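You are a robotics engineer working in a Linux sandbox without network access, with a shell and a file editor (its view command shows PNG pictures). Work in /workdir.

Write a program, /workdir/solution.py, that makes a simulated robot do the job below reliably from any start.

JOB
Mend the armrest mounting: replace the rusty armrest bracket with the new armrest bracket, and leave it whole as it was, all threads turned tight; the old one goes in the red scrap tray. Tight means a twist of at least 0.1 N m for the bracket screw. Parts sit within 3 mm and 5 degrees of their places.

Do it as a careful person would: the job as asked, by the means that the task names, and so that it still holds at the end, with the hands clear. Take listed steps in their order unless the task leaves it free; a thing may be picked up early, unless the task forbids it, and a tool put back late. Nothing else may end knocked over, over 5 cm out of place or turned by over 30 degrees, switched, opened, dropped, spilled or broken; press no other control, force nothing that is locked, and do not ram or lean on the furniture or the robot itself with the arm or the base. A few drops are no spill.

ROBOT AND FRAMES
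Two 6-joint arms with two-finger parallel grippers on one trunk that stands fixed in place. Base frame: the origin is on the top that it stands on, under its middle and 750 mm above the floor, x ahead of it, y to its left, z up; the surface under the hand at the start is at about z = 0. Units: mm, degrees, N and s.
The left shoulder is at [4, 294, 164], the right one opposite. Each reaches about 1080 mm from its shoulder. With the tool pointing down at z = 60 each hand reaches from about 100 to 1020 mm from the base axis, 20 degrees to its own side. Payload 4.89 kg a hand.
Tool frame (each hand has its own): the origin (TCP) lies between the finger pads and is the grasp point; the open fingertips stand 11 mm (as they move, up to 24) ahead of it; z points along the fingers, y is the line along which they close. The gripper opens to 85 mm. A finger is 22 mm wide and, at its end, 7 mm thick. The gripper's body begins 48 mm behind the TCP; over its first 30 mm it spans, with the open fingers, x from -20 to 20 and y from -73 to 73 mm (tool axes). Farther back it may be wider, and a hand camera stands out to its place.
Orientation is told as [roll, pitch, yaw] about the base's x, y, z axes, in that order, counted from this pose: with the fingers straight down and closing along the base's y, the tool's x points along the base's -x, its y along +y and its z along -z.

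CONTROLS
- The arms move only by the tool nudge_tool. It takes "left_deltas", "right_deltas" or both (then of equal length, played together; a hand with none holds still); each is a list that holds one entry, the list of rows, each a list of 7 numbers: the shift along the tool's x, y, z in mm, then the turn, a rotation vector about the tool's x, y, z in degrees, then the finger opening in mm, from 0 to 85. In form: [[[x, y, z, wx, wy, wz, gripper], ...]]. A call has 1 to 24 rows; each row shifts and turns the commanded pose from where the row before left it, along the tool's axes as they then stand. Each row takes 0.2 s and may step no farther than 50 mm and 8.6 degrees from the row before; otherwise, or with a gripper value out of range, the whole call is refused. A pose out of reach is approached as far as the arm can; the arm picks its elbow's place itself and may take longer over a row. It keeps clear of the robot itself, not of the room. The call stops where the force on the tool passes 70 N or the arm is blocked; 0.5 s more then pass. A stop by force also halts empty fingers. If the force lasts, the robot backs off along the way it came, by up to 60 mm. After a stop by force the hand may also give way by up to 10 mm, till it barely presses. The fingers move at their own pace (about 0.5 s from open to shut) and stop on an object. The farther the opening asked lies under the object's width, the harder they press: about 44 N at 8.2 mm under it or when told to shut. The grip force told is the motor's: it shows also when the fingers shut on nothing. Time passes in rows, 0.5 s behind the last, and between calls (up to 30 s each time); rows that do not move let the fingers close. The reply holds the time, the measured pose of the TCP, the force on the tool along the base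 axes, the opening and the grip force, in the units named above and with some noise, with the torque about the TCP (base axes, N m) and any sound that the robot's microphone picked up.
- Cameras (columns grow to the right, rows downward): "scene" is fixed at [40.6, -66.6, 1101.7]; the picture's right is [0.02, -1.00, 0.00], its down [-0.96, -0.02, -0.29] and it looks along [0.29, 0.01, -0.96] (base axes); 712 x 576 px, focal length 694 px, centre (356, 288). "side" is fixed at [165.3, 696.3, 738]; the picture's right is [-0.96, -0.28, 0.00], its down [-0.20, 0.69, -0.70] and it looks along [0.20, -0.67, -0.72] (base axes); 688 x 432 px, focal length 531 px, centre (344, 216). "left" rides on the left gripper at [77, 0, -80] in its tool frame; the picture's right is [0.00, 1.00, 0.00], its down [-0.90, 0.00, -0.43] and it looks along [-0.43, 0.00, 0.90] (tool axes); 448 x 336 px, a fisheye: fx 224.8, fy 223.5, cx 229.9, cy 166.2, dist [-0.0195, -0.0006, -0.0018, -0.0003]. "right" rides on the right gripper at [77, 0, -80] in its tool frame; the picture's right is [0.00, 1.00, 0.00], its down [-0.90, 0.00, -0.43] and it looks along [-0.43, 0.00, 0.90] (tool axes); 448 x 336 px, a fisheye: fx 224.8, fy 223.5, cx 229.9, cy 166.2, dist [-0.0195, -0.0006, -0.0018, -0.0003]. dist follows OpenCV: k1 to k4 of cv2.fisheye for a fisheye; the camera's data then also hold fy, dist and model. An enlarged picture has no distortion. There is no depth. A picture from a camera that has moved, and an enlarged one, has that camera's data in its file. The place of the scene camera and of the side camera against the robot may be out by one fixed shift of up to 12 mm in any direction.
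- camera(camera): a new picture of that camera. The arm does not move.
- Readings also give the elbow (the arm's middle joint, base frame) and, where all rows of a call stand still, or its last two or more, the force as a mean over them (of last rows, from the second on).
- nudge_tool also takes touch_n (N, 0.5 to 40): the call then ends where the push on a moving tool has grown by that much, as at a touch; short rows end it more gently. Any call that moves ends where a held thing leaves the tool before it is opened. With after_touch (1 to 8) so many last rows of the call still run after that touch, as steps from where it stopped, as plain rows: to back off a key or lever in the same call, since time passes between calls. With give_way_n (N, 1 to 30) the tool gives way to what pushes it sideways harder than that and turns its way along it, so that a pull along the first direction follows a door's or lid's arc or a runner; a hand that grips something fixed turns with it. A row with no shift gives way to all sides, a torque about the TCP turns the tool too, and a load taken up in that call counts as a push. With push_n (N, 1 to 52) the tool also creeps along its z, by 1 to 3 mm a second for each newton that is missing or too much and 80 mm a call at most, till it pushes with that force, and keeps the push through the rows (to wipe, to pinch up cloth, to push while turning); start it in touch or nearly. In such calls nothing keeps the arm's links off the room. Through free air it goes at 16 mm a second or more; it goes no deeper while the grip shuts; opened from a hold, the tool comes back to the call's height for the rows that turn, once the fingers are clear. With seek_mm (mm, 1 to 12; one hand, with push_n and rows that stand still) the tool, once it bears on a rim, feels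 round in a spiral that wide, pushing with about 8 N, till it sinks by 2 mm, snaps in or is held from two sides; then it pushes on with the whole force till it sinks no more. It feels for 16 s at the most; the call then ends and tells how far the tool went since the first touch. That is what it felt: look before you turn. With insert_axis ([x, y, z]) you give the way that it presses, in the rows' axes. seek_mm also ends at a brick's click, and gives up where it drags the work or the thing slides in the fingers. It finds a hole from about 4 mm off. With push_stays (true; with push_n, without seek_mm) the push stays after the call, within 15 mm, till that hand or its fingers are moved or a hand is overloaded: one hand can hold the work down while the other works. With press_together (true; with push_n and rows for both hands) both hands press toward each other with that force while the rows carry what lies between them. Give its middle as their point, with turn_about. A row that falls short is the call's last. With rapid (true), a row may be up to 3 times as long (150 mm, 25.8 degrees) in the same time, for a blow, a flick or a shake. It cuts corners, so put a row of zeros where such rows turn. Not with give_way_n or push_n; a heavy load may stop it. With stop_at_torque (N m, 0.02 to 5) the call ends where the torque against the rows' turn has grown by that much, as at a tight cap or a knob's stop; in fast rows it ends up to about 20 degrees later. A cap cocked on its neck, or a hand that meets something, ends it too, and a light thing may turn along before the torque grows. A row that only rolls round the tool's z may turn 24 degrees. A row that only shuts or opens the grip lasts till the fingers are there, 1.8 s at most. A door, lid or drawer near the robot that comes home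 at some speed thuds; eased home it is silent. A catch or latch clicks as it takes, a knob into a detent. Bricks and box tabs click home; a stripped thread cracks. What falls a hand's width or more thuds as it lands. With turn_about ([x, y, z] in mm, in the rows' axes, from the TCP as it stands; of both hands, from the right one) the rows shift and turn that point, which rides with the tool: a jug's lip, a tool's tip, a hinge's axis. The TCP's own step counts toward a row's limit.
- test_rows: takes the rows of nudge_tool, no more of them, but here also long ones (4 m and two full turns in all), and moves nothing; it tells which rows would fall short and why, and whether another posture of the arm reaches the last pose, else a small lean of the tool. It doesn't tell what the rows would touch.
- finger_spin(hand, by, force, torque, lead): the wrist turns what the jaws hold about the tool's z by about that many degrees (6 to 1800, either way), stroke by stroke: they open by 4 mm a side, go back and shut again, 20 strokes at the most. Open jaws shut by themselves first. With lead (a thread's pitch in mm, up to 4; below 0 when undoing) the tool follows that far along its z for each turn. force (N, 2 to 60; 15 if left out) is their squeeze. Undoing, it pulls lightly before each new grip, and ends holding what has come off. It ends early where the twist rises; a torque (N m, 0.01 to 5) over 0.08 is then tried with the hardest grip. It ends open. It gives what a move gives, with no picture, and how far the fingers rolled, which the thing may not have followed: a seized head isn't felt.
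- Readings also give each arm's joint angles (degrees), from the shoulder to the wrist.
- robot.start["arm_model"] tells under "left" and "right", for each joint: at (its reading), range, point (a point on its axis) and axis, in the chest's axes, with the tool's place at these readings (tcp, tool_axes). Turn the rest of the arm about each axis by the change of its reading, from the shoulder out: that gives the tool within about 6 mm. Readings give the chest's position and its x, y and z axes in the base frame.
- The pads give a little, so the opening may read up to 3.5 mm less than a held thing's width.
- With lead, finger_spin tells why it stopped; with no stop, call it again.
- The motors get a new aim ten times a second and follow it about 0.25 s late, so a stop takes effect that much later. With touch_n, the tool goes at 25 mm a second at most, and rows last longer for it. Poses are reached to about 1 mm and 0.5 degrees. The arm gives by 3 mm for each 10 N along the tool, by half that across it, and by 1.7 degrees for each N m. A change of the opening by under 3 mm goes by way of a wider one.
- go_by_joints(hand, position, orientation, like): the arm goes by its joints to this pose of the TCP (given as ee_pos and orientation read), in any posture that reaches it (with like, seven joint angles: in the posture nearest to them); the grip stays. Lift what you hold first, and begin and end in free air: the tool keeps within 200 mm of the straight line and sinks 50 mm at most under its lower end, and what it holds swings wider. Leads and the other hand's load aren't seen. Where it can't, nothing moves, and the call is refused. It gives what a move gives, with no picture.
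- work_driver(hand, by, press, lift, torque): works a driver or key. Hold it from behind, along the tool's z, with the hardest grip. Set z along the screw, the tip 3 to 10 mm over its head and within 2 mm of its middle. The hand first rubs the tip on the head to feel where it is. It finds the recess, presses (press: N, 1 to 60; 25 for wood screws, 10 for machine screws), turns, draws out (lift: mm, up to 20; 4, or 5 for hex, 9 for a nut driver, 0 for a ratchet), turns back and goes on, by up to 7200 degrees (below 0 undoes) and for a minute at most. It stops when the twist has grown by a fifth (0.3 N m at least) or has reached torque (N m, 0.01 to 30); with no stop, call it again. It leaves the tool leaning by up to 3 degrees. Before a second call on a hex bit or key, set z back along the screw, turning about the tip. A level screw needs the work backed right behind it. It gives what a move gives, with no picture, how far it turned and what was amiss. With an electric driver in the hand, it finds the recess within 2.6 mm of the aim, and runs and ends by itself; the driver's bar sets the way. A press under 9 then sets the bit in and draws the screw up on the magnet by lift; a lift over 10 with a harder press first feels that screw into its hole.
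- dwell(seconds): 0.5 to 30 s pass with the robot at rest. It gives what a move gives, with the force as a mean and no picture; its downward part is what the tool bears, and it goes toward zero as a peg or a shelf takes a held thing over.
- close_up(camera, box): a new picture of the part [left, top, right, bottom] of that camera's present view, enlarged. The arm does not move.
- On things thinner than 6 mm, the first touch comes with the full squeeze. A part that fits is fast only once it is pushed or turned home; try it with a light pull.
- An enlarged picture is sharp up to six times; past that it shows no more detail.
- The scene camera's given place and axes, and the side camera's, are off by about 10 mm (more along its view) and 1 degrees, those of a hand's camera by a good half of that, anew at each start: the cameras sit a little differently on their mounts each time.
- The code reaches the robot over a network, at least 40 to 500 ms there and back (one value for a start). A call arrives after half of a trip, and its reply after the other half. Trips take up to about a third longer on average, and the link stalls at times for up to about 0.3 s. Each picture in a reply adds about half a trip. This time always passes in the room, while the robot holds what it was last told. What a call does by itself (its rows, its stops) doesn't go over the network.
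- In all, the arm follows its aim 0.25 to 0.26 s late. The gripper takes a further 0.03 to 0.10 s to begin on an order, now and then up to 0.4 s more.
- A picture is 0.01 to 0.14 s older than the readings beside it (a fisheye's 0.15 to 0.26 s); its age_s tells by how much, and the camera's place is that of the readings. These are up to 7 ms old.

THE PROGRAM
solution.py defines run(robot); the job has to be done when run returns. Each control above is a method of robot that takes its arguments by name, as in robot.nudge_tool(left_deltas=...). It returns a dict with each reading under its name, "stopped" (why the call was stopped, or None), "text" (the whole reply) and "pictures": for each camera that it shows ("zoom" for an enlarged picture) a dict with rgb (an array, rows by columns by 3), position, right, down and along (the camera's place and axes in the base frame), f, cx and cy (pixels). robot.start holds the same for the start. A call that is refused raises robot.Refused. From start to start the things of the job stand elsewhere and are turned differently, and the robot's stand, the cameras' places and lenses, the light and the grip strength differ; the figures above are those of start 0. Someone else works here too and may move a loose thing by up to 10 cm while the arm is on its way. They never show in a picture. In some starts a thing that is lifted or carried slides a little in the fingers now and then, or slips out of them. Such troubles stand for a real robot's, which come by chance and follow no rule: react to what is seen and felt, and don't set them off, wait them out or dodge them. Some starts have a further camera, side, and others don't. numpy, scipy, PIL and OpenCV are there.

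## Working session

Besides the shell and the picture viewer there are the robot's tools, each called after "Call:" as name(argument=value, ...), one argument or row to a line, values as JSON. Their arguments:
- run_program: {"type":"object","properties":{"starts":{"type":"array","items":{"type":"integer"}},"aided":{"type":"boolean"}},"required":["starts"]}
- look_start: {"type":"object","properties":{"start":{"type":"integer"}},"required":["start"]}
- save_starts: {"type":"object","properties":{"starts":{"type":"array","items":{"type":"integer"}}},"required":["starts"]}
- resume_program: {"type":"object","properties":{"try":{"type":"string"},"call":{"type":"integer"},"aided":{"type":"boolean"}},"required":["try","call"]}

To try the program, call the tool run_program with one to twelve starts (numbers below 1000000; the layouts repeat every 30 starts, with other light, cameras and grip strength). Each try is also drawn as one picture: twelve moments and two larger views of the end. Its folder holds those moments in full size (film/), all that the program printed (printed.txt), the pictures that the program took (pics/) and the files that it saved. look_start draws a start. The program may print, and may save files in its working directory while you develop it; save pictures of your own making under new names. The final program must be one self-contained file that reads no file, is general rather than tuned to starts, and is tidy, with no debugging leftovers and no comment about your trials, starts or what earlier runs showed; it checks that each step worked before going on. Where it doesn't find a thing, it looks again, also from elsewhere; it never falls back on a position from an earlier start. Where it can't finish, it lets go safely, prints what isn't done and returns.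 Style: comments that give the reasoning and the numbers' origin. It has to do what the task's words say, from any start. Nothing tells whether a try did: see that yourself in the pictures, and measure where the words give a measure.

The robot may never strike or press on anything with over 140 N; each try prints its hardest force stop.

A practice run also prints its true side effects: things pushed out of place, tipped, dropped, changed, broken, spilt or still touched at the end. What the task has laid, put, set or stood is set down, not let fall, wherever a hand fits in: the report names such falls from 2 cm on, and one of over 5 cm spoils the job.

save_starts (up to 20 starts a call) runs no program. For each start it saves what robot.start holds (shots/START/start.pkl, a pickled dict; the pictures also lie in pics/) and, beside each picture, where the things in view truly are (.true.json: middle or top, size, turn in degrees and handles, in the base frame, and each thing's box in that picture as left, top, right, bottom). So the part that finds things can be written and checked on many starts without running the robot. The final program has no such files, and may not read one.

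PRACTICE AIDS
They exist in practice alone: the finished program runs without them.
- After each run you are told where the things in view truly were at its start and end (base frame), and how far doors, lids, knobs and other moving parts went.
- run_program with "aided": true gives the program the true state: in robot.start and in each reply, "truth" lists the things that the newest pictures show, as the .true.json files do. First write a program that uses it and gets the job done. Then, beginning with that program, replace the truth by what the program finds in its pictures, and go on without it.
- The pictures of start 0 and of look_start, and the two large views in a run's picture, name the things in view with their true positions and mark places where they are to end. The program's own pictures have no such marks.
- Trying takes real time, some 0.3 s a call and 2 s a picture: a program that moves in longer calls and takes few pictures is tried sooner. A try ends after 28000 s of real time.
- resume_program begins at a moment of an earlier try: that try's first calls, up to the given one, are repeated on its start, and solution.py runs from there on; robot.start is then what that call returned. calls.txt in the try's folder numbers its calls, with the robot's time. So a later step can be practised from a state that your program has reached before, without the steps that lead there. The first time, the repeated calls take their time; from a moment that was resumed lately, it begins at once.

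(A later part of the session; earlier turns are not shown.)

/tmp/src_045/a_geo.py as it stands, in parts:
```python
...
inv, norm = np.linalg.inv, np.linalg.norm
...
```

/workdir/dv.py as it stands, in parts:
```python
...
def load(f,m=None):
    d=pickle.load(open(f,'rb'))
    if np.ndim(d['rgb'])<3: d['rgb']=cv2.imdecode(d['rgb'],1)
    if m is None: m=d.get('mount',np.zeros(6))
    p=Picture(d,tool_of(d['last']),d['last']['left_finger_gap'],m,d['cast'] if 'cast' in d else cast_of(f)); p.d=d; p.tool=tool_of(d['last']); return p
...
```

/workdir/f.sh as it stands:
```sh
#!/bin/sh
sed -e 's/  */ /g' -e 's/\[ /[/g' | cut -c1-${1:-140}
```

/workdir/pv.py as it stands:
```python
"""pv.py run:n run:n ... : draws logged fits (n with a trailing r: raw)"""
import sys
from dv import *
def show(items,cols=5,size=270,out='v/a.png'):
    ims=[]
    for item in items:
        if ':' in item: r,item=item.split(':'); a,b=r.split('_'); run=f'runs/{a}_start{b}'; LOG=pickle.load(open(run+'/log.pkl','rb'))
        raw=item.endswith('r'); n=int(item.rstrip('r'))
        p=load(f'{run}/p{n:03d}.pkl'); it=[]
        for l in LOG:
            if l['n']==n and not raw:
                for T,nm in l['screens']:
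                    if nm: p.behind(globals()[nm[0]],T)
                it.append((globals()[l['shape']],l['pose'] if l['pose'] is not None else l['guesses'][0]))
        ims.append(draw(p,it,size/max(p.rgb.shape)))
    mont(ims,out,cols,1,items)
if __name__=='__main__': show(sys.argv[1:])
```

Call:
run_program(
  starts=[12,13,14,15,16,17,18,19,20,21],
  aided=true,
)

```text
start 12: the program ran to its end; ended at 380 s after 217 calls; force stops 0; side effects: ts bracket l is still touched; ts bracket l was dropped, not set down; picture: runs/046_start12/film.png
truly, at the start (base frame, mm): armrest bracket middle [246.0, 204.0, 37.0], turned -74.0 degrees; armrest bracket middle [405.0, -330.0, 79.0], turned 90.0 degrees; screw cover middle [405.0, 5.0, 84.0], turned -90.0 degrees; screw cover middle [405.0, -305.0, 84.0], turned -90.0 degrees; rusty armrest bracket middle [405.0, 30.0, 79.0], turned -90.0 degrees; scrap top [327.0, 393.0, 4.0], turned -90.0 degrees; seat leaflet middle [595.0, 306.0, 133.0], turned -90.0 degrees; typist seat middle [405.0, -150.0, 43.0], turned -90.0 degrees; screw block middle [465.0, 190.0, 6.0], turned -90.0 degrees; bracket rest middle [246.0, 204.0, 14.0], turned -74.0 degrees; red scrap tray middle [327.0, 393.0, 13.0], turned -90.0 degrees
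truly, at the end (base frame, mm): armrest bracket middle [403.0, 170.0, 254.0], turned 73.0 degrees; armrest bracket middle [405.0, -330.0, 79.0], turned 90.0 degrees; bracket screw middle [339.0, 5.0, 72.0], turned -90.0 degrees; bracket screw middle [405.0, 5.0, 72.0], turned -90.0 degrees; bracket screw middle [471.0, 5.0, 72.0], turned -90.0 degrees; screw cover middle [446.0, -106.0, 79.0], turned 90.0 degrees; screw cover middle [405.0, -305.0, 84.0], turned -90.0 degrees; rusty armrest bracket middle [405.0, 30.0, 79.0], turned -90.0 degrees; scrap top [327.0, 393.0, 4.0], turned -90.0 degrees; screw block middle [465.0, 191.0, 6.0], turned -93.0 degrees; bracket rest middle [246.0, 206.0, 14.0], turned -74.0 degrees; seat leaflet middle [595.0, 306.0, 133.0], turned -90.0 degrees; typist seat middle [405.0, -150.0, 43.0], turned -90.0 degrees; red scrap tray middle [327.0, 393.0, 13.0], turned -90.0 degrees; cross screwdriver middle [325.0, 536.0, 101.0], turned 3.0 degrees; electric cross screwdriver middle [241.0, 532.0, 159.0], turned 3.0 degrees
truly, parts that move: way bar (green end pushed in: it drives in; red: o slides from -5 (shut) to 5 (open) mm: -5 at the start, -5 to -5 on the way, -5 at the end; electric cross screwdriver shaft turns from 0 (shut) to 360 (open) degrees: 0 at the start, 0 to 0 on the way, 0 at the end
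trouble: the fingers shut to 3 mm, not on the cover   [t 143, call 90]
trouble: stopped in row 3 (left hand): the held thing left the tool; the commanded pose is now the measured one   [t 190, call 119]

start 13: the program ran to its end; ended at 238 s after 160 calls; force stops 0; side effects: none; picture: runs/046_start13/film.png
truly, at the start (base frame, mm): armrest bracket middle [175.0, 75.0, 37.0], turned -83.0 degrees; armrest bracket middle [355.0, -430.0, 79.0], turned 90.0 degrees; screw cover middle [355.0, -95.0, 84.0], turned -90.0 degrees; screw cover middle [355.0, -405.0, 84.0], turned -90.0 degrees; rusty armrest bracket middle [355.0, -70.0, 79.0], turned -90.0 degrees; scrap top [273.0, 246.0, 4.0], turned -93.0 degrees; seat leaflet middle [563.0, 230.0, 133.0], turned -95.0 degrees; typist seat middle [355.0, -250.0, 43.0], turned -90.0 degrees; screw block middle [415.0, 90.0, 6.0], turned -90.0 degrees; cross screwdriver middle [343.0, 356.0, 101.0], turned -6.0 degrees; electric cross screwdriver middle [262.0, 362.0, 159.0], turned 9.0 degrees; red scrap tray middle [273.0, 246.0, 13.0], turned -93.0 degrees
truly, at the end (base frame, mm): armrest bracket middle [317.0, -63.0, 109.0], turned -91.0 degrees; armrest bracket middle [355.0, -430.0, 79.0], turned 90.0 degrees; bracket screw middle [421.0, -95.0, 72.0], turned -90.0 degrees; screw cover middle [396.0, -205.0, 79.0], turned -90.0 degrees; screw cover middle [355.0, -405.0, 84.0], turned -90.0 degrees; rusty armrest bracket middle [355.0, -70.0, 79.0], turned -90.0 degrees; scrap top [273.0, 246.0, 4.0], turned -93.0 degrees; screw block middle [415.0, 90.0, 6.0], turned -90.0 degrees; bracket rest middle [175.0, 75.0, 14.0], turned -83.0 degrees; typist seat middle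 [355.0, -250.0, 43.0], turned -90.0 degrees; red scrap tray middle [273.0, 246.0, 13.0], turned -93.0 degrees; seat leaflet middle [563.0, 230.0, 133.0], turned -95.0 degrees; cross screwdriver middle [343.0, 356.0, 101.0], turned -6.0 degrees; electric cross screwdriver middle [262.0, 362.0, 159.0], turned 9.0 degrees; way bar (green end pushed in: it drives in; red: o middle [261.0, 366.0, 108.0], slid to -5.0 (shut -5.0, open 5.0); electric cross screwdriver shaft middle [261.0, 360.0, 55.0], turned to 0.0 degrees (shut 0.0, open 360.0)
truly, parts that move: way bar (green end pushed in: it drives in; red: o slides from -5 (shut) to 5 (open) mm: -5 at the start, -5 to -5 on the way, -5 at the end; electric cross screwdriver shaft turns from 0 (shut) to 360 (open) degrees: 0 at the start, 0 to 0 on the way, 0 at the end
trouble: stopped in row 2 (left hand): the held thing left the tool; the commanded pose is now the measured one   [t 214, call 142]
trouble: stopped in row 3 (left hand): the held thing left the tool; the commanded pose is now the measured one   [t 224, call 150]
trouble: stopped in row 3 (left hand): the held thing left the tool; the commanded pose is now the measured one   [t 235, call 158]
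stopped: stopped in row 3 (left hand): the held thing left the tool; the commanded pose is now the measured one   [t 238, call 160]
not done: drop; drop; drop; pick   [t 238, call 160]

start 14: the program ran to its end; ended at 360 s after 243 calls; force stops 0; side effects: none; picture: runs/046_start14/film.png
truly, at the start (base frame, mm): armrest bracket middle [173.0, 123.0, 37.0], turned -91.0 degrees; armrest bracket middle [355.0, -380.0, 79.0], turned 90.0 degrees; screw cover middle [355.0, -45.0, 84.0], turned -90.0 degrees; screw cover middle [355.0, -355.0, 84.0], turned -90.0 degrees; rusty armrest bracket middle [355.0, -20.0, 79.0], turned -90.0 degrees; scrap top [282.0, 284.0, 4.0], turned -92.0 degrees; seat leaflet middle [564.0, 270.0, 133.0], turned -87.0 degrees; typist seat middle [355.0, -200.0, 43.0], turned -90.0 degrees; screw block middle [415.0, 140.0, 6.0], turned -90.0 degrees; red scrap tray middle [282.0, 284.0, 13.0], turned -92.0 degrees; cross screwdriver middle [290.0, 491.0, 101.0], turned 14.0 degrees
truly, at the end (base frame, mm): armrest bracket middle [254.0, 29.0, 45.0], turned -144.0 degrees; armrest bracket middle [355.0, -380.0, 79.0], turned 90.0 degrees; bracket screw middle [289.0, -45.0, 72.0], turned -90.0 degrees; bracket screw middle [355.0, -45.0, 72.0], turned -90.0 degrees; screw cover middle [395.0, -155.0, 79.0], turned -90.0 degrees; screw cover middle [355.0, -355.0, 84.0], turned -90.0 degrees; rusty armrest bracket middle [355.0, -20.0, 79.0], turned -90.0 degrees; scrap top [275.0, 377.0, 4.0], turned -77.0 degrees; electric cross screwdriver middle [208.0, 473.0, 159.0], turned 14.0 degrees; cross screwdriver middle [290.0, 494.0, 101.0], turned 14.0 degrees; way bar (green end pushed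 in: it drives in; red: o middle [207.0, 477.0, 108.0], slid to -5.0 (shut -5.0, open 5.0); electric cross screwdriver shaft middle [209.0, 472.0, 55.0], turned to -0.0 degrees (shut 0.0, open 360.0); tool block middle [250.0, 482.0, 35.0], turned 14.0 degrees; red scrap tray middle [275.0, 377.0, 13.0], turned -77.0 degrees
truly, parts that move: way bar (green end pushed in: it drives in; red: o slides from -5 (shut) to 5 (open) mm: -5 at the start, -5 to -5 on the way, -5 at the end; electric cross screwdriver shaft turns from 0 (shut) to 360 (open) degrees: 0 at the start, 0 to 0 on the way, -0 at the end
stopped: the new bracket was not found within reach   [t 354, call 243]
not done: drop; pick   [t 354, call 243]

start 15: the program ran to its end; ended at 290 s after 198 calls; force stops 3, the hardest at 103 N; side effects: none; picture: runs/046_start15/film.png
truly, at the start (base frame, mm): armrest bracket middle [185.0, 214.0, 37.0], turned -93.0 degrees; armrest bracket middle [305.0, -330.0, 79.0], turned 90.0 degrees; screw cover middle [305.0, 5.0, 84.0], turned -90.0 degrees; screw cover middle [305.0, -305.0, 84.0], turned -90.0 degrees; rusty armrest bracket middle [305.0, 30.0, 79.0], turned -90.0 degrees; scrap top [294.0, 383.0, 4.0], turned -88.0 degrees; seat leaflet middle [530.0, 314.0, 133.0], turned -90.0 degrees; screw block middle [365.0, 190.0, 6.0], turned -90.0 degrees; typist seat middle [305.0, -150.0, 43.0], turned -90.0 degrees; red scrap tray middle [294.0, 383.0, 13.0], turned -88.0 degrees; cross screwdriver middle [343.0, 562.0, 101.0], turned 1.0 degrees
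truly, at the end (base frame, mm): armrest bracket middle [200.0, 156.0, 33.0], turned 149.0 degrees; armrest bracket middle [305.0, -330.0, 79.0], turned 90.0 degrees; bracket screw middle [239.0, 5.0, 72.0], turned -90.0 degrees; bracket screw middle [305.0, 5.0, 72.0], turned -90.0 degrees; bracket screw middle [371.0, 5.0, 72.0], turned -90.0 degrees; screw cover middle [346.0, -104.0, 79.0], turned -90.0 degrees; screw cover middle [305.0, -305.0, 84.0], turned -90.0 degrees; rusty armrest bracket middle [305.0, 30.0, 79.0], turned -90.0 degrees; scrap top [294.0, 383.0, 4.0], turned -88.0 degrees; seat leaflet middle [527.0, 314.0, 133.0], turned -90.0 degrees; screw block middle [365.0, 190.0, 6.0], turned -90.0 degrees; red scrap tray middle [294.0, 383.0, 13.0], turned -88.0 degrees; cross screwdriver middle [343.0, 562.0, 101.0], turned 1.0 degrees
truly, parts that move: way bar (green end pushed in: it drives in; red: o slides from -5 (shut) to 5 (open) mm: -5 at the start, -5 to -5 on the way, -5 at the end; electric cross screwdriver shaft turns from 0 (shut) to 360 (open) degrees: 0 at the start, 0 to 0 on the way, 0 at the end
trouble: stopped in row 17 (left hand): the force on the tool passed its limit at 94 N (the readings are from after the stop); the commanded pose is now the measured one 
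trouble: stopped in row 13 (left hand): the force on the tool passed its limit at 70 N (the readings are from after the stop); the commanded pose is now the measured one 
trouble: stopped in row 20 (left hand): the force on the tool passed its limit at 103 N (the readings are from after the stop); the commanded pose is now the measured one
stopped: stopped in row 20 (left hand): the force on the tool passed its limit at 103 N (the readings are from after the stop); the commanded pose is now the measured one
not done: drop; drop; drop; pick   [t 289, call 198]

start 16: the program ran to its end; ended at 267 s after 168 calls; force stops 3, the hardest at 71 N; side effects: none; picture: runs/046_start16/film.png
truly, at the start (base frame, mm): armrest bracket middle [153.0, 222.0, 37.0], turned -86.0 degrees; armrest bracket middle [355.0, -330.0, 79.0], turned 90.0 degrees; screw cover middle [355.0, 5.0, 84.0], turned -90.0 degrees; screw cover middle [355.0, -305.0, 84.0], turned -90.0 degrees; rusty armrest bracket middle [355.0, 30.0, 79.0], turned -90.0 degrees; scrap top [260.0, 388.0, 4.0], turned -98.0 degrees; seat leaflet middle [572.0, 324.0, 133.0], turned -90.0 degrees; typist seat middle [355.0, -150.0, 43.0], turned -90.0 degrees; screw block middle [415.0, 190.0, 6.0], turned -90.0 degrees; cross screwdriver middle [380.0, 555.0, 101.0], turned 8.0 degrees; electric cross screwdriver middle [297.0, 543.0, 159.0], turned 8.0 degrees; way bar (green end pushed in: it drives in; red: o middle [296.0, 548.0, 108.0], slid to -5.0 (shut -5.0, open 5.0)
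truly, at the end (base frame, mm): armrest bracket middle [269.0, 111.0, 51.0], turned -112.0 degrees; armrest bracket middle [355.0, -330.0, 79.0], turned 90.0 degrees; bracket screw middle [289.0, 5.0, 72.0], turned -90.0 degrees; bracket screw middle [355.0, 5.0, 72.0], turned -90.0 degrees; screw cover middle [395.0, -106.0, 79.0], turned -90.0 degrees; screw cover middle [355.0, -305.0, 84.0], turned -90.0 degrees; rusty armrest bracket middle [355.0, 30.0, 79.0], turned -90.0 degrees; scrap top [260.0, 388.0, 4.0], turned -98.0 degrees; seat leaflet middle [545.0, 319.0, 133.0], turned -87.0 degrees; screw block middle [415.0, 190.0, 6.0], turned -90.0 degrees; cross screwdriver middle [380.0, 555.0, 101.0], turned 8.0 degrees; electric cross screwdriver middle [297.0, 543.0, 159.0], turned 8.0 degrees; way bar (green end pushed in: it drives in; red: o middle [296.0, 548.0, 108.0], slid to -5.0 (shut -5.0, open 5.0); tool block middle [339.0, 548.0, 35.0], turned 8.0 degrees; red scrap tray middle [260.0, 388.0, 13.0], turned -98.0 degrees
truly, parts that move: way bar (green end pushed in: it drives in; red: o slides from -5 (shut) to 5 (open) mm: -5 at the start, -5 to -5 on the way, -5 at the end; electric cross screwdriver shaft turns from 0 (shut) to 360 (open) degrees: 0 at the start, 0 to 0 on the way, 0 at the end
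trouble: stopped in row 5 (left hand): the held thing left the tool; the commanded pose is now the measured one   [t 84, call 60]
trouble: stopped in row 17 (left hand): the force on the tool passed its limit at 70 N (the readings are from after the stop); the commanded pose is now the measured one 
trouble: stopped in row 17 (left hand): the force on the tool passed its limit at 70 N (the readings are from after the stop); the commanded pose is now the measured one 
trouble: stopped in row 17 (left hand): the force on the tool passed its limit at 71 N (the readings are from after the stop); the commanded pose is now the measured one 
stopped: stopped in row 17 (left hand): the force on the tool passed its limit at 71 N (the readings are from after the stop); the commanded pose is now the measured one 
not done: drop; drop; drop; pick   [t 267, call 168]

start 17: the program ran to its end; ended at 180 s after 141 calls; force stops 0; side effects: none; picture: runs/046_start17/film.png
truly, at the start (base frame, mm): armrest bracket middle [293.0, 101.0, 37.0], turned -79.0 degrees; armrest bracket middle [405.0, -430.0, 79.0], turned 90.0 degrees; screw cover middle [405.0, -95.0, 84.0], turned -90.0 degrees; screw cover middle [405.0, -405.0, 84.0], turned -90.0 degrees; rusty armrest bracket middle [405.0, -70.0, 79.0], turned -90.0 degrees; scrap top [354.0, 284.0, 4.0], turned -89.0 degrees; seat leaflet middle [622.0, 274.0, 133.0], turned -89.0 degrees; screw block middle [465.0, 90.0, 6.0], turned -90.0 degrees; typist seat middle [405.0, -250.0, 43.0], turned -90.0 degrees; cross screwdriver middle [442.0, 419.0, 101.0], turned 3.0 degrees; bracket rest middle [293.0, 101.0, 14.0], turned -79.0 degrees; red scrap tray middle [354.0, 284.0, 13.0], turned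 -89.0 degrees
truly, at the end (base frame, mm): armrest bracket middle [360.0, -9.0, 49.0], turned -81.0 degrees; armrest bracket middle [405.0, -430.0, 79.0], turned 90.0 degrees; bracket screw middle [339.0, -95.0, 72.0], turned -90.0 degrees; bracket screw middle [405.0, -95.0, 72.0], turned -90.0 degrees; bracket screw middle [471.0, -95.0, 72.0], turned -90.0 degrees; screw cover middle [445.0, -205.0, 79.0], turned -90.0 degrees; screw cover middle [405.0, -405.0, 84.0], turned -90.0 degrees; rusty armrest bracket middle [405.0, -70.0, 79.0], turned -90.0 degrees; scrap top [354.0, 284.0, 4.0], turned -89.0 degrees; screw block middle [465.0, 90.0, 6.0], turned -90.0 degrees; bracket rest middle [294.0, 101.0, 14.0], turned -79.0 degrees; typist seat middle [405.0, -250.0, 43.0], turned -90.0 degrees; red scrap tray middle [354.0, 284.0, 13.0], turned -89.0 degrees; seat leaflet middle [622.0, 274.0, 133.0], turned -89.0 degrees; electric cross screwdriver middle [358.0, 416.0, 159.0], turned 3.0 degrees; cross screwdriver middle [442.0, 419.0, 101.0], turned 3.0 degrees
truly, parts that move: electric cross screwdriver shaft turns from 0 (shut) to 360 (open) degrees: 0 at the start, 0 to 0 on the way, 0 at the end; way bar (green end pushed in: it drives in; red: o slides from -5 (shut) to 5 (open) mm: -5 at the start, -5 to -5 on the way, -5 at the end
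trouble: stopped in row 2 (left hand): the held thing left the tool; the commanded pose is now the measured one   [t 160, call 123]
trouble: stopped in row 2 (left hand): the held thing left the tool; the commanded pose is now the measured one   [t 169, call 131]
trouble: stopped in row 3 (left hand): the held thing left the tool; the commanded pose is now the measured one   [t 178, call 139]
stopped: stopped in row 3 (left hand): the held thing left the tool; the commanded pose is now the measured one   [t 180, call 141]
not done: drop; drop; drop; pick   [t 180, call 141]

start 18: the program ran to its end; ended at 380 s after 225 calls; force stops 1, the hardest at 70 N; side effects: none; picture: runs/046_start18/film.png
truly, at the start (base frame, mm): armrest bracket middle [306.0, 97.0, 37.0], turned -93.0 degrees; armrest bracket middle [405.0, -430.0, 79.0], turned 90.0 degrees; screw cover middle [405.0, -95.0, 84.0], turned -90.0 degrees; screw cover middle [405.0, -405.0, 84.0], turned -90.0 degrees; rusty armrest bracket middle [405.0, -70.0, 79.0], turned -90.0 degrees; scrap top [264.0, 271.0, 4.0], turned -82.0 degrees; seat leaflet middle [617.0, 285.0, 133.0], turned -92.0 degrees; screw block middle [465.0, 90.0, 6.0], turned -90.0 degrees; cross screwdriver middle [358.0, 409.0, 101.0], turned -4.0 degrees; bracket rest middle [306.0, 97.0, 14.0], turned -93.0 degrees; typist seat middle [405.0, -250.0, 43.0], turned -90.0 degrees; electric cross screwdriver middle [275.0, 417.0, 159.0], turned -4.0 degrees; red scrap tray middle [264.0, 271.0, 13.0], turned -82.0 degrees; way bar (green end pushed in: it drives in; red: o middle [275.0, 421.0, 108.0], slid to -5.0 (shut -5.0, open 5.0); tool block middle [317.0, 412.0, 35.0], turned -4.0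 degrees; electric cross screwdriver shaft middle [275.0, 416.0, 55.0], turned to 0.0 degrees (shut 0.0, open 360.0)
truly, at the end (base frame, mm): armrest bracket middle [327.0, -2.0, 49.0], turned -92.0 degrees; armrest bracket middle [405.0, -430.0, 79.0], turned 90.0 degrees; bracket screw middle [339.0, -95.0, 72.0], turned -90.0 degrees; bracket screw middle [405.0, -95.0, 72.0], turned -90.0 degrees; bracket screw middle [471.0, -95.0, 72.0], turned -90.0 degrees; screw cover middle [445.0, -205.0, 79.0], turned -90.0 degrees; screw cover middle [405.0, -405.0, 84.0], turned -90.0 degrees; rusty armrest bracket middle [405.0, -70.0, 79.0], turned -90.0 degrees; scrap top [264.0, 271.0, 4.0], turned -82.0 degrees; electric cross screwdriver middle [275.0, 417.0, 159.0], turned -4.0 degrees; cross screwdriver middle [358.0, 409.0, 101.0], turned -4.0 degrees; way bar (green end pushed in: it drives in; red: o middle [275.0, 421.0, 108.0], slid to -5.0 (shut -5.0, open 5.0); electric cross screwdriver shaft middle [275.0, 416.0, 55.0], turned to 0.0 degrees (shut 0.0, open 360.0); tool block middle [317.0, 412.0, 35.0], turned -4.0 degrees; typist seat middle [405.0, -250.0, 43.0], turned -90.0 degrees
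truly, parts that move: way bar (green end pushed in: it drives in; red: o slides from -5 (shut) to 5 (open) mm: -5 at the start, -5 to -5 on the way, -5 at the end; electric cross screwdriver shaft turns from 0 (shut) to 360 (open) degrees: 0 at the start, 0 to 0 on the way, 0 at the end
trouble: stopped in row 16 (left hand): the force on the tool passed its limit at 70 N (the readings are from after the stop); the commanded pose is now the measured one 
stopped: the new bracket was not found within reach   [t 374, call 225]
not done: drop; drop; drop; pick   [t 374, call 225]

start 19: the program ran to its end; ended at 477 s after 279 calls; force stops 2, the hardest at 70 N; side effects: none; picture: runs/046_start19/film.png
truly, at the start (base frame, mm): armrest bracket middle [243.0, 101.0, 37.0], turned -96.0 degrees; armrest bracket middle [355.0, -430.0, 79.0], turned 90.0 degrees; screw cover middle [355.0, -95.0, 84.0], turned -90.0 degrees; screw cover middle [355.0, -405.0, 84.0], turned -90.0 degrees; rusty armrest bracket middle [355.0, -70.0, 79.0], turned -90.0 degrees; scrap top [287.0, 278.0, 4.0], turned -91.0 degrees; seat leaflet middle [555.0, 241.0, 133.0], turned -88.0 degrees; screw block middle [415.0, 90.0, 6.0], turned -90.0 degrees; typist seat middle [355.0, -250.0, 43.0], turned -90.0 degrees; bracket rest middle [243.0, 101.0, 14.0], turned -96.0 degrees; cross screwdriver middle [361.0, 446.0, 101.0], turned -8.0 degrees; red scrap tray middle [287.0, 278.0, 13.0], turned -91.0 degrees
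truly, at the end (base frame, mm): armrest bracket middle [264.0, -10.0, 40.0], turned 90.0 degrees; armrest bracket middle [355.0, -430.0, 79.0], turned 90.0 degrees; bracket screw middle [289.0, -95.0, 72.0], turned -90.0 degrees; bracket screw middle [355.0, -95.0, 72.0], turned -90.0 degrees; bracket screw middle [421.0, -95.0, 72.0], turned -90.0 degrees; screw cover middle [397.0, -205.0, 79.0], turned -90.0 degrees; screw cover middle [355.0, -405.0, 84.0], turned -90.0 degrees; rusty armrest bracket middle [355.0, -70.0, 79.0], turned -90.0 degrees; scrap top [286.0, 285.0, 4.0], turned -90.0 degrees; cross screwdriver middle [361.0, 446.0, 101.0], turned -8.0 degrees; electric cross screwdriver middle [278.0, 458.0, 159.0], turned -8.0 degrees; way bar (green end pushed in: it drives in; red: o middle [279.0, 463.0, 108.0], slid to -5.0 (shut -5.0, open 5.0); seat leaflet middle [555.0, 241.0, 133.0], turned -88.0 degrees; electric cross screwdriver shaft middle [278.0, 458.0, 55.0], turned to 0.0 degrees (shut 0.0, open 360.0); tool block middle [320.0, 451.0, 35.0], turned -8.0 degrees; typist seat middle [355.0, -250.0, 43.0], turned -90.0 degrees
truly, parts that move: way bar (green end pushed in: it drives in; red: o slides from -5 (shut) to 5 (open) mm: -5 at the start, -5 to -5 on the way, -5 at the end; electric cross screwdriver shaft turns from 0 (shut) to 360 (open) degrees: 0 at the start, 0 to 0 on the way, 0 at the end
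trouble: stopped in row 12 (left hand): the force on the tool passed its limit at 70 N (the readings are from after the stop); the commanded pose is now the measured one 
trouble: stopped in row 12 (left hand): the force on the tool passed its limit at 70 N (the readings are from after the stop); the commanded pose is now the measured one 
stopped: the new bracket was not found within reach   [t 471, call 279]
not done: drop; pick   [t 471, call 279]

start 20: the program ran to its end; ended at 279 s after 175 calls; force stops 0; side effects: none; picture: runs/046_start20/film.png
truly, at the start (base frame, mm): armrest bracket middle [294.0, 146.0, 37.0], turned -86.0 degrees; armrest bracket middle [405.0, -380.0, 79.0], turned 90.0 degrees; screw cover middle [405.0, -45.0, 84.0], turned -90.0 degrees; screw cover middle [405.0, -355.0, 84.0], turned -90.0 degrees; rusty armrest bracket middle [405.0, -20.0, 79.0], turned -90.0 degrees; scrap top [293.0, 342.0, 4.0], turned -86.0 degrees; seat leaflet middle [606.0, 242.0, 133.0], turned -90.0 degrees; typist seat middle [405.0, -200.0, 43.0], turned -90.0 degrees; screw block middle [465.0, 140.0, 6.0], turned -90.0 degrees; bracket rest middle [294.0, 146.0, 14.0], turned -86.0 degrees
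truly, at the end (base frame, mm): armrest bracket middle [316.0, 36.0, 42.0], turned 91.0 degrees; armrest bracket middle [405.0, -380.0, 79.0], turned 90.0 degrees; bracket screw middle [339.0, -45.0, 72.0], turned -90.0 degrees; bracket screw middle [405.0, -45.0, 72.0], turned -90.0 degrees; bracket screw middle [471.0, -45.0, 72.0], turned -90.0 degrees; screw cover middle [445.0, -156.0, 79.0], turned -90.0 degrees; screw cover middle [405.0, -355.0, 84.0], turned -90.0 degrees; rusty armrest bracket middle [405.0, -20.0, 79.0], turned -90.0 degrees; scrap top [293.0, 342.0, 4.0], turned -86.0 degrees; electric cross screwdriver middle [204.0, 495.0, 159.0], turned 6.0 degrees; cross screwdriver middle [288.0, 502.0, 101.0], turned 6.0 degrees; way bar (green end pushed in: it drives in; red: o middle [204.0, 499.0, 108.0], slid to -5.0 (shut -5.0, open 5.0); electric cross screwdriver shaft middle [204.0, 494.0, 55.0], turned to 0.0 degrees (shut 0.0, open 360.0); tool block middle [247.0, 498.0, 35.0], turned 6.0 degrees; red scrap tray middle [293.0, 342.0, 13.0], turned -86.0 degrees
truly, parts that move: electric cross screwdriver shaft turns from 0 (shut) to 360 (open) degrees: 0 at the start, 0 to 0 on the way, 0 at the end; way bar (green end pushed in: it drives in; red: o slides from -5 (shut) to 5 (open) mm: -5 at the start, -5 to -5 on the way, -5 at the end
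stopped: the new bracket was not found within reach   [t 272, call 175]
not done: drop; drop; drop; pick   [t 272, call 175]

start 21: the program ran to its end; ended at 316 s after 217 calls; force stops 0; side effects: none; picture: runs/046_start21/film.png
truly, at the start (base frame, mm): armrest bracket middle [243.0, 194.0, 37.0], turned -129.0 degrees; armrest bracket middle [405.0, -330.0, 79.0], turned 90.0 degrees; screw cover middle [405.0, 5.0, 84.0], turned -90.0 degrees; screw cover middle [405.0, -305.0, 84.0], turned -90.0 degrees; rusty armrest bracket middle [405.0, 30.0, 79.0], turned -90.0 degrees; scrap top [339.0, 405.0, 4.0], turned -85.0 degrees; seat leaflet middle [609.0, 345.0, 133.0], turned -90.0 degrees; screw block middle [465.0, 190.0, 6.0], turned -90.0 degrees; typist seat middle [405.0, -150.0, 43.0], turned -90.0 degrees; cross screwdriver middle [407.0, 555.0, 101.0], turned -1.0 degrees; red scrap tray middle [339.0, 405.0, 13.0], turned -85.0 degrees; electric cross screwdriver middle [323.0, 557.0, 159.0], turned -1.0 degrees; bracket rest middle [243.0, 194.0, 14.0], turned -129.0 degrees; way bar (green end pushed in: it drives in; red: o middle [323.0, 562.0, 108.0], slid to -5.0 (shut -5.0, open 5.0)
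truly, at the end (base frame, mm): armrest bracket middle [389.0, 95.0, 49.0], turned -95.0 degrees; armrest bracket middle [405.0, -330.0, 79.0], turned 90.0 degrees; bracket screw middle [339.0, 5.0, 72.0], turned -90.0 degrees; bracket screw middle [405.0, 5.0, 72.0], turned -90.0 degrees; bracket screw middle [471.0, 5.0, 72.0], turned -90.0 degrees; screw cover middle [445.0, -105.0, 79.0], turned -90.0 degrees; screw cover middle [405.0, -305.0, 84.0], turned -90.0 degrees; rusty armrest bracket middle [405.0, 30.0, 79.0], turned -90.0 degrees; scrap top [339.0, 405.0, 4.0], turned -85.0 degrees; electric cross screwdriver middle [323.0, 557.0, 159.0], turned -1.0 degrees; way bar (green end pushed in: it drives in; red: o middle [323.0, 562.0, 108.0], slid to -5.0 (shut -5.0, open 5.0); cross screwdriver middle [407.0, 555.0, 101.0], turned -1.0 degrees; electric cross screwdriver shaft middle [323.0, 557.0, 55.0], turned to 0.0 degrees (shut 0.0, open 360.0); tool block middle [366.0, 556.0, 35.0], turned -1.0 degrees; red scrap tray middle [339.0, 405.0, 13.0], turned -85.0 degrees
truly, parts that move: way bar (green end pushed in: it drives in; red: o slides from -5 (shut) to 5 (open) mm: -5 at the start, -5 to -5 on the way, -5 at the end; electric cross screwdriver shaft turns from 0 (shut) to 360 (open) degrees: 0 at the start, 0 to 0 on the way, 0 at the end
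stopped: the new bracket was not found within reach   [t 310, call 217]
not done: drop; pick   [t 310, call 217]
```

```bash
cd /workdir; for s in 12 13 14 15 16 17 18 19 20 21; do echo == $s; awk '/things found/{f=1} f' runs/046_start$s/dev.txt | grep -E "dropped|TRUE|trouble|stopped:|STOP" | sed -e 's/stopped in row [0-9]* (left hand): //' -e 's/; the comm.*one//' -e 's/(the readings.*stop)//' -e 's/ T \[.*//' -e 's/\.0\b//g'| ./f.sh 100; done
```

```text
== 12
 dropped cover 0 [439.3 -91. 153.7]
 TRUE p021 [439, -92, 79] yaw -90 tilt 0 [32, 168, 17]
 dropped cover 1 [416.6 -26.1 152.3]
 TRUE p024 [416, -78, 79] yaw 89 tilt 180 [32, 168, 17]
trouble: the fingers shut to 3 mm, not on the cover [t 143, call 90]
 STOP t 189.5 [235.5, 239.7, 96.1] [0.1, 1.6, 105.6] F [-0.2, -0.9, -0.4]
trouble: the held thing left the tool [t 190, call 119]
 dropped new bracket 2 [262.3 212.3 168.7]
 TRUE p031 [271, 181, 37] yaw -76 tilt 0 [98, 176, 42]
 dropped new bracket 3 [365.9 258.6 290. ]
 TRUE p034 [381, 224, 29] yaw -89 tilt 6 [98, 176, 42]
 dropped new bracket 4 [282.6 192.4 171.8]
 TRUE p037 [288, 97, 17] yaw -58 tilt 9 [98, 176, 42]
 dropped new bracket 5 [392. 133.6 290. ]
 TRUE p043 [402, 170, 17] yaw 73 tilt 170 [98, 176, 42]
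== 13
 dropped cover 0 [375.9 -154.9 152.4]
 TRUE p034 [377, -155, 79] yaw -90 tilt 0 [32, 168, 17]
 dropped cover 1 [362.1 -118. 153.1]
 TRUE p037 [364, -118, 84] yaw -90 tilt 0 [32, 168, 17]
 dropped new bracket 2 [326.8 -10.8 169.1]
 TRUE p042 [327, -56, 111] yaw -89 tilt 21 [98, 176, 42]
 STOP t 213.8 [321.9, -11.6, 122.5] [0.7, -0.1, 90.8] F [0.2, 0.2, 0.1]
trouble: the held thing left the tool [t 214, call 142]
 STOP t 224.1 [324.3, -12.9, 129.7] [1.2, -0.5, 90.8] F [0, 0.8, 0.4]
trouble: the held thing left the tool [t 224, call 150]
 STOP t 235.1 [323.8, -12.8, 145] [1, 0, 90.8] F [0, 0.3, -0.1]
trouble: the held thing left the tool [t 235, call 158]
stopped: the held thing left the tool [t 238, call 160]
== 14
 dropped cover 0 [367.1 -75.9 153.8]
 TRUE p021 [366, -78, 82] yaw -90 tilt 13 [32, 168, 17]
 dropped cover 1 [383.1 -119.8 158.3]
 TRUE p024 [381, -125, 79] yaw -90 tilt 0 [32, 168, 17]
 dropped new bracket 2 [271.2 81.6 169.2]
 TRUE p029 [248, 52, 24] yaw -95 tilt 19 [98, 176, 42]
 dropped new bracket 3 [345.2 59.7 290. ]
 TRUE p035 [387, 214, 12] yaw 99 tilt 161 [98, 176, 42]
 dropped new bracket 4 [277.7 82.2 161.7]
 TRUE p049 [254, 29, 45] yaw -144 tilt 147 [98, 176, 42]
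stopped: the new bracket was not found within reach [t 354, call 243]
== 15
 dropped cover 0 [313.8 -18.8 151.7]
 TRUE p021 [314, -18, 84] yaw -90 tilt 0 [32, 168, 17]
 dropped cover 1 [329.4 -57. 152.9]
 TRUE p024 [328, -58, 79] yaw -90 tilt 0 [32, 168, 17]
 dropped new bracket 2 [262.8 135.9 169.6]
 TRUE p029 [200, 156, 33] yaw 149 tilt 153 [98, 176, 42]
 STOP t 236.1 [586.4, 202.1, 276.8] [0.3, -12.9, 0.4] F [0.6, 0.7, 4.7]
trouble: the force on the tool passed its limit at 94 N [t 236, call 170]
 STOP t 239 [586.1, 202.7, 288.3] [0.4, -12.7, 0.4] F [-0.8, -0.3, 0]
 STOP t 258.7 [583.2, 225.5, 421.1] [-2.5, 0.8, -55.7] F [-0.4, 0.5, 0.1]
trouble: the force on the tool passed its limit at 70 N [t 259, call 182]
 STOP t 286 [569.8, 233.8, 219.2] [5.2, -12.7, -72.8] F [0.5, 0, -0.8]
trouble: the force on the tool passed its limit at 103 N [t 286, call 196]
stopped: the force on the tool passed its limit at 103 N [t 289, call 198]
== 16
 STOP t 84.5 [373.3, -48.5, 152.2] [-0.3, 0, 0.2] F [0.4, 0.7, -0.1]
trouble: the held thing left the tool [t 84, call 60]
 dropped cover 0 [372.8 -45.8 152.3]
 TRUE p024 [373, -46, 79] yaw -90 tilt 0 [32, 168, 17]
 dropped cover 1 [385.4 -78.5 153.6]
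 TRUE p027 [386, -80, 79] yaw -90 tilt 0 [32, 168, 17]
 dropped new bracket 2 [274.6 141.8 169.9]
 TRUE p032 [269, 111, 51] yaw -112 tilt 45 [98, 176, 42]
 STOP t 206.9 [600, 285.6, 244.9] [1.8, -13.8, -58.3] F [-1, 1, 4.5]
trouble: the force on the tool passed its limit at 70 N [t 207, call 142]
 STOP t 235.5 [596, 279.5, 227] [0.6, -14.9, -55.8] F [1.9, 0.5, 3]
trouble: the force on the tool passed its limit at 70 N [t 236, call 154]
 STOP t 263.7 [594.4, 278.1, 223.8] [-5.2, -12.5, -54.3] F [1.1, -2.5, 5.6]
trouble: the force on the tool passed its limit at 71 N [t 264, call 166]
stopped: the force on the tool passed its limit at 71 N [t 267, call 168]
== 17
 dropped cover 0 [438.4 -186.6 152.7]
 TRUE p024 [438, -187, 79] yaw -90 tilt 0 [32, 168, 17]
 dropped cover 1 [419.9 -135.1 153.2]
 TRUE p027 [417, -136, 79] yaw -90 tilt 0 [32, 168, 17]
 dropped new bracket 2 [382.8 -1. 167.7]
 TRUE p032 [361, -8, 49] yaw -88 tilt 90 [98, 176, 42]
 STOP t 159.9 [388.4, -1.1, 111.7] [-2, 0.2, 92.4] F [2, 2.2, 4.9]
trouble: the held thing left the tool [t 160, call 123]
 STOP t 168.7 [383.1, -2.9, 123.9] [1, -0.1, 91.8] F [0.8, 0.7, 0.3]
trouble: the held thing left the tool [t 169, call 131]
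 STOP t 177.5 [384, -2.3, 130.1] [0, -0.2, 92.3] F [0, 0.2, 0.9]
trouble: the held thing left the tool [t 178, call 139]
stopped: the held thing left the tool [t 180, call 141]
== 18
 dropped cover 0 [422.9 -147.2 152.5]
 TRUE p024 [423, -147, 79] yaw -90 tilt 0 [32, 168, 17]
 dropped cover 1 [416.6 -130.1 152.9]
 TRUE p027 [418, -130, 81] yaw -91 tilt 10 [32, 168, 17]
 dropped new bracket 2 [385.6 -0.4 169.3]
 TRUE p032 [355, -34, 102] yaw -87 tilt 16 [98, 176, 42]
 STOP t 268.4 [659.9, 369.7, 228.4] [-1.9, -12, -54.5] F [-1.2, -0.7, 3]
trouble: the force on the tool passed its limit at 70 N [t 268, call 165]
stopped: the new bracket was not found within reach [t 374, call 225]
== 19
 dropped cover 0 [380.3 -168.7 153.2]
 TRUE p024 [382, -169, 79] yaw -90 tilt 0 [32, 168, 17]
 dropped cover 1 [374.9 -147.7 152.4]
 TRUE p027 [373, -148, 79] yaw -90 tilt 0 [32, 168, 17]
 dropped new bracket 2 [280.6 84. 169.7]
 TRUE p032 [261, -9, 22] yaw -79 tilt 15 [98, 176, 42]
 dropped new bracket 3 [320.7 153.8 290. ]
 TRUE p038 [294, 159, 23] yaw -81 tilt 4 [98, 176, 42]
 dropped new bracket 4 [269. 102.3 169.3]
 TRUE p044 [264, -10, 40] yaw 90 tilt 120 [98, 176, 42]
 STOP t 318.2 [641.6, 147.3, 420.9] [-1.3, -8.7, -55.6] F [-4.4, 0.1, 1.2]
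trouble: the force on the tool passed its limit at 70 N [t 318, call 193]
 STOP t 367.6 [642.8, 149.1, 417.9] [0.7, -8.9, -55.6] F [-5.8, -1.3, -0.6]
trouble: the force on the tool passed its limit at 70 N [t 368, call 219]
stopped: the new bracket was not found within reach [t 471, call 279]
== 20
 dropped cover 0 [432.2 -117.8 152. ]
 TRUE p022 [431, -118, 79] yaw -90 tilt 0 [32, 168, 17]
 dropped cover 1 [429.3 -109.4 151.8]
 TRUE p025 [429, -110, 79] yaw -90 tilt 0 [32, 168, 17]
 dropped new bracket 2 [315.4 147.8 168.4]
 TRUE p030 [316, 36, 42] yaw 91 tilt 118 [98, 176, 42]
stopped: the new bracket was not found within reach [t 272, call 175]
== 21
 dropped cover 0 [439.5 -88.9 153.3]
 TRUE p021 [438, -88, 79] yaw -90 tilt 0 [32, 168, 17]
 dropped cover 1 [424.1 -46.8 154.1]
 TRUE p024 [424, -47, 79] yaw -90 tilt 0 [32, 168, 17]
 dropped new bracket 2 [286.9 199.7 169.2]
 TRUE p029 [271, 172, 37] yaw -123 tilt 0 [98, 176, 42]
 dropped new bracket 3 [385.2 179.7 290. ]
 TRUE p032 [393, 123, 17] yaw -83 tilt 9 [98, 176, 42]
 dropped new bracket 4 [365.6 112.4 169.9]
 TRUE p038 [389, 95, 49] yaw -95 tilt 90 [98, 176, 42]
stopped: the new bracket was not found within reach [t 310, call 217]
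```

```bash
cd /workdir && cat > moved.py <<'E'
"""moved.py run-glob: tells when things that the hand did not take have moved"""
import sys,glob,pickle,numpy as np
for run in sorted(glob.glob('runs/'+sys.argv[1])):
    last={}
    for f in sorted(glob.glob(run+'/p[0-9]*.pkl')):
        d=pickle.load(open(f,'rb'))
        for t in d.get('truth') or []:
            n=t['name']
            if 'centre' not in t or n not in sys.argv[2].split(',') or t['centre'][1]<-290: continue
            c=np.array(t['centre'],float)
            if n in last and np.linalg.norm(c-last[n][0])>15: print(run,f[-8:-4],n,last[n][0],'->',c,'t',last[n][1],d['last']['t'],'hand',last[n][2],d['last']['left_ee_pos'])
            last[n]=c,d['last']['t'],d['last']['left_ee_pos']
E
python3 moved.py '04[0-6]_*' 'red scrap tray,screw block,tool block,bracket rest,typist seat' | ./f.sh 200; grep -h -B3 "left the tool" runs/0[34]*/dev.txt | grep -E "STOP|grip" | ./f.sh 90 | head -30; grep -l "left the tool" runs/*/dev.txt
```

```text
runs/046_start14 p035 screw block [415. 140. 6.] -> [439. 144. 6.] t 176.6 188.1 hand [250.9, 79.0, 93.3] [351.9, -0.9, 421.1]
runs/046_start14 p036 red scrap tray [282. 284. 13.] -> [275. 377. 13.] t 176.6 193.8 hand [250.9, 79.0, 93.3] [349.5, 61.4, 106.0]
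 STOP t 869.7 [418.1, -59.7, 162.0] [0.3, 0.7, -0.2] F [-0.1, -0.2, 0.4] T [-0.01, 0.0, 0.
 grip t 209.7 [340.3, 5.6, 104.3] [-0.3, 0.0, -0.1] F [0.9, -3.3, -0.3] T [-0.1, 0.0, 0.01
 STOP t 216.2 [495.3, 225.1, 131.1] [-0.1, 0.2, 0.3] F [0.4, 0.7, 0.6] T [-0.01, -0.01, -0
 grip t 259.4 [337.9, -44.7, 100.7] [-0.1, -0.2, -0.1] F [0.1, -5.0, 0.8] T [-0.06, 0.02, 
 STOP t 261.0 [338.1, -44.5, 110.7] [0.2, -0.2, 0.0] F [-0.1, 0.3, -0.1] T [-0.02, 0.01, -
 grip t 300.7 [470.9, -94.2, 105.1] [-0.3, 0.2, -0.2] F [-1.1, -0.2, -0.2] T [0.0, 0.03, -
 STOP t 307.4 [392.3, -114.0, 134.6] [0.3, -14.7, -56.8] F [0.0, 0.0, -1.2] T [0.01, -0.01
 grip t 185.7 [234.8, 238.7, 61.0] [0.2, 1.6, 105.6] F [0.7, -1.4, -0.3] T [0.05, -0.09, -
 STOP t 189.5 [235.5, 239.7, 96.1] [0.1, 1.6, 105.6] F [-0.2, -0.9, -0.4] T [0.02, -0.01, 
 STOP t 213.8 [321.9, -11.6, 122.5] [0.7, -0.1, 90.8] F [0.2, 0.2, 0.1] T [-0.01, -0.02, 0
 STOP t 224.1 [324.3, -12.9, 129.7] [1.2, -0.5, 90.8] F [0.0, 0.8, 0.4] T [-0.01, 0.0, 0.0
 STOP t 235.1 [323.8, -12.8, 145.0] [1.0, 0.0, 90.8] F [0.0, 0.3, -0.1] T [0.0, 0.03, -0.0
 STOP t 84.5 [373.3, -48.5, 152.2] [-0.3, 0.0, 0.2] F [0.4, 0.7, -0.1] T [0.01, 0.0, 0.02]
 STOP t 159.9 [388.4, -1.1, 111.7] [-2.0, 0.2, 92.4] F [2.0, 2.2, 4.9] T [-0.02, -0.23, 0.
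 STOP t 168.7 [383.1, -2.9, 123.9] [1.0, -0.1, 91.8] F [0.8, 0.7, 0.3] T [-0.02, 0.0, -0.0
 STOP t 177.5 [384.0, -2.3, 130.1] [0.0, -0.2, 92.3] F [0.0, 0.2, 0.9] T [-0.01, 0.02, -0.
runs/025_start4/dev.txt
runs/025_start7/dev.txt
runs/027_start14/dev.txt
runs/034_start27/dev.txt
runs/040_start34/dev.txt
runs/040_start36/dev.txt
runs/044_start130/dev.txt
runs/046_start12/dev.txt
runs/046_start13/dev.txt
runs/046_start16/dev.txt
runs/046_start17/dev.txt
```

```bash
cd /workdir && for s in 15 16 19; do grep -E "NEW OK" runs/046_start$s/dev.txt | tail -4 | ./f.sh 120; done; python3 -c "
from pv import *
show(['046_15:29r','046_16:32r','046_13:42r','046_17:32r','046_18:32r','046_19:44r','046_20:30r','046_14:49r'],4,400)"
```

```text
 p028 NEW OK [184.7 191.4 58.8] -3.0 [0.63, 0.93] [1.0, 1.0] err [1. -0.4 1.1] tilt 9/8
 p060 NEW OK [530.3 204. 83.1] -89.6 [0.6, 0.69] [1.0, nan] err [354.1 48.1 58.8] tilt 153/11
 p064 NEW OK [555.8 284.7 82.8] -147.2 [0.41, 0.88] [nan, nan] err [369.5 107.8 53.4] tilt 153/3
 p068 NEW OK [547.6 286.4 83.1] -160.7 [0.47, 0.68] [nan, nan] err [355.2 108.4 60. ] tilt 153/14
 p031 NEW OK [153.7 197.8 67.6] 4.2 [0.9, 0.9] [1.0, 1.0] err [-1.2 -0.2 0.4] tilt 0/0
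 p035 NEW OK [565.3 325. 79. ] -147.6 [0.4, 0.72] [nan, nan] err [308.9 194.3 37.8] tilt 45/14
 p038 NEW OK [556.3 318.7 78.7] -143.7 [0.29, 0.74] [nan, nan] err [301.1 189.3 38.3] tilt 45/16
 p041 NEW OK [554.2 317.9 74.6] -142.4 [0.33, 0.81] [nan, nan] err [299.9 188.5 32.9] tilt 45/14
 p042 NEW OK [297.5 134.7 20.2] 9.4 [0.96, 0.96] [1.0, 1.0] err [-0.4 0.5 0.6] tilt 4/4
 p043 NEW OK [296.1 135.1 55.7] 9.8 [0.92, 0.92] [1.0, 1.0] err [-1. -0.1 -0. ] tilt 4/3
 p056 NEW OK [637.1 215.8 77.8] -150.8 [0.5, 0.76] [nan, nan] err [384.9 204.9 45.8] tilt 120/9
 p069 NEW OK [640.2 219.4 79. ] -150.5 [0.45, 0.79] [nan, nan] err [387.9 208.4 47.2] tilt 120/10
```

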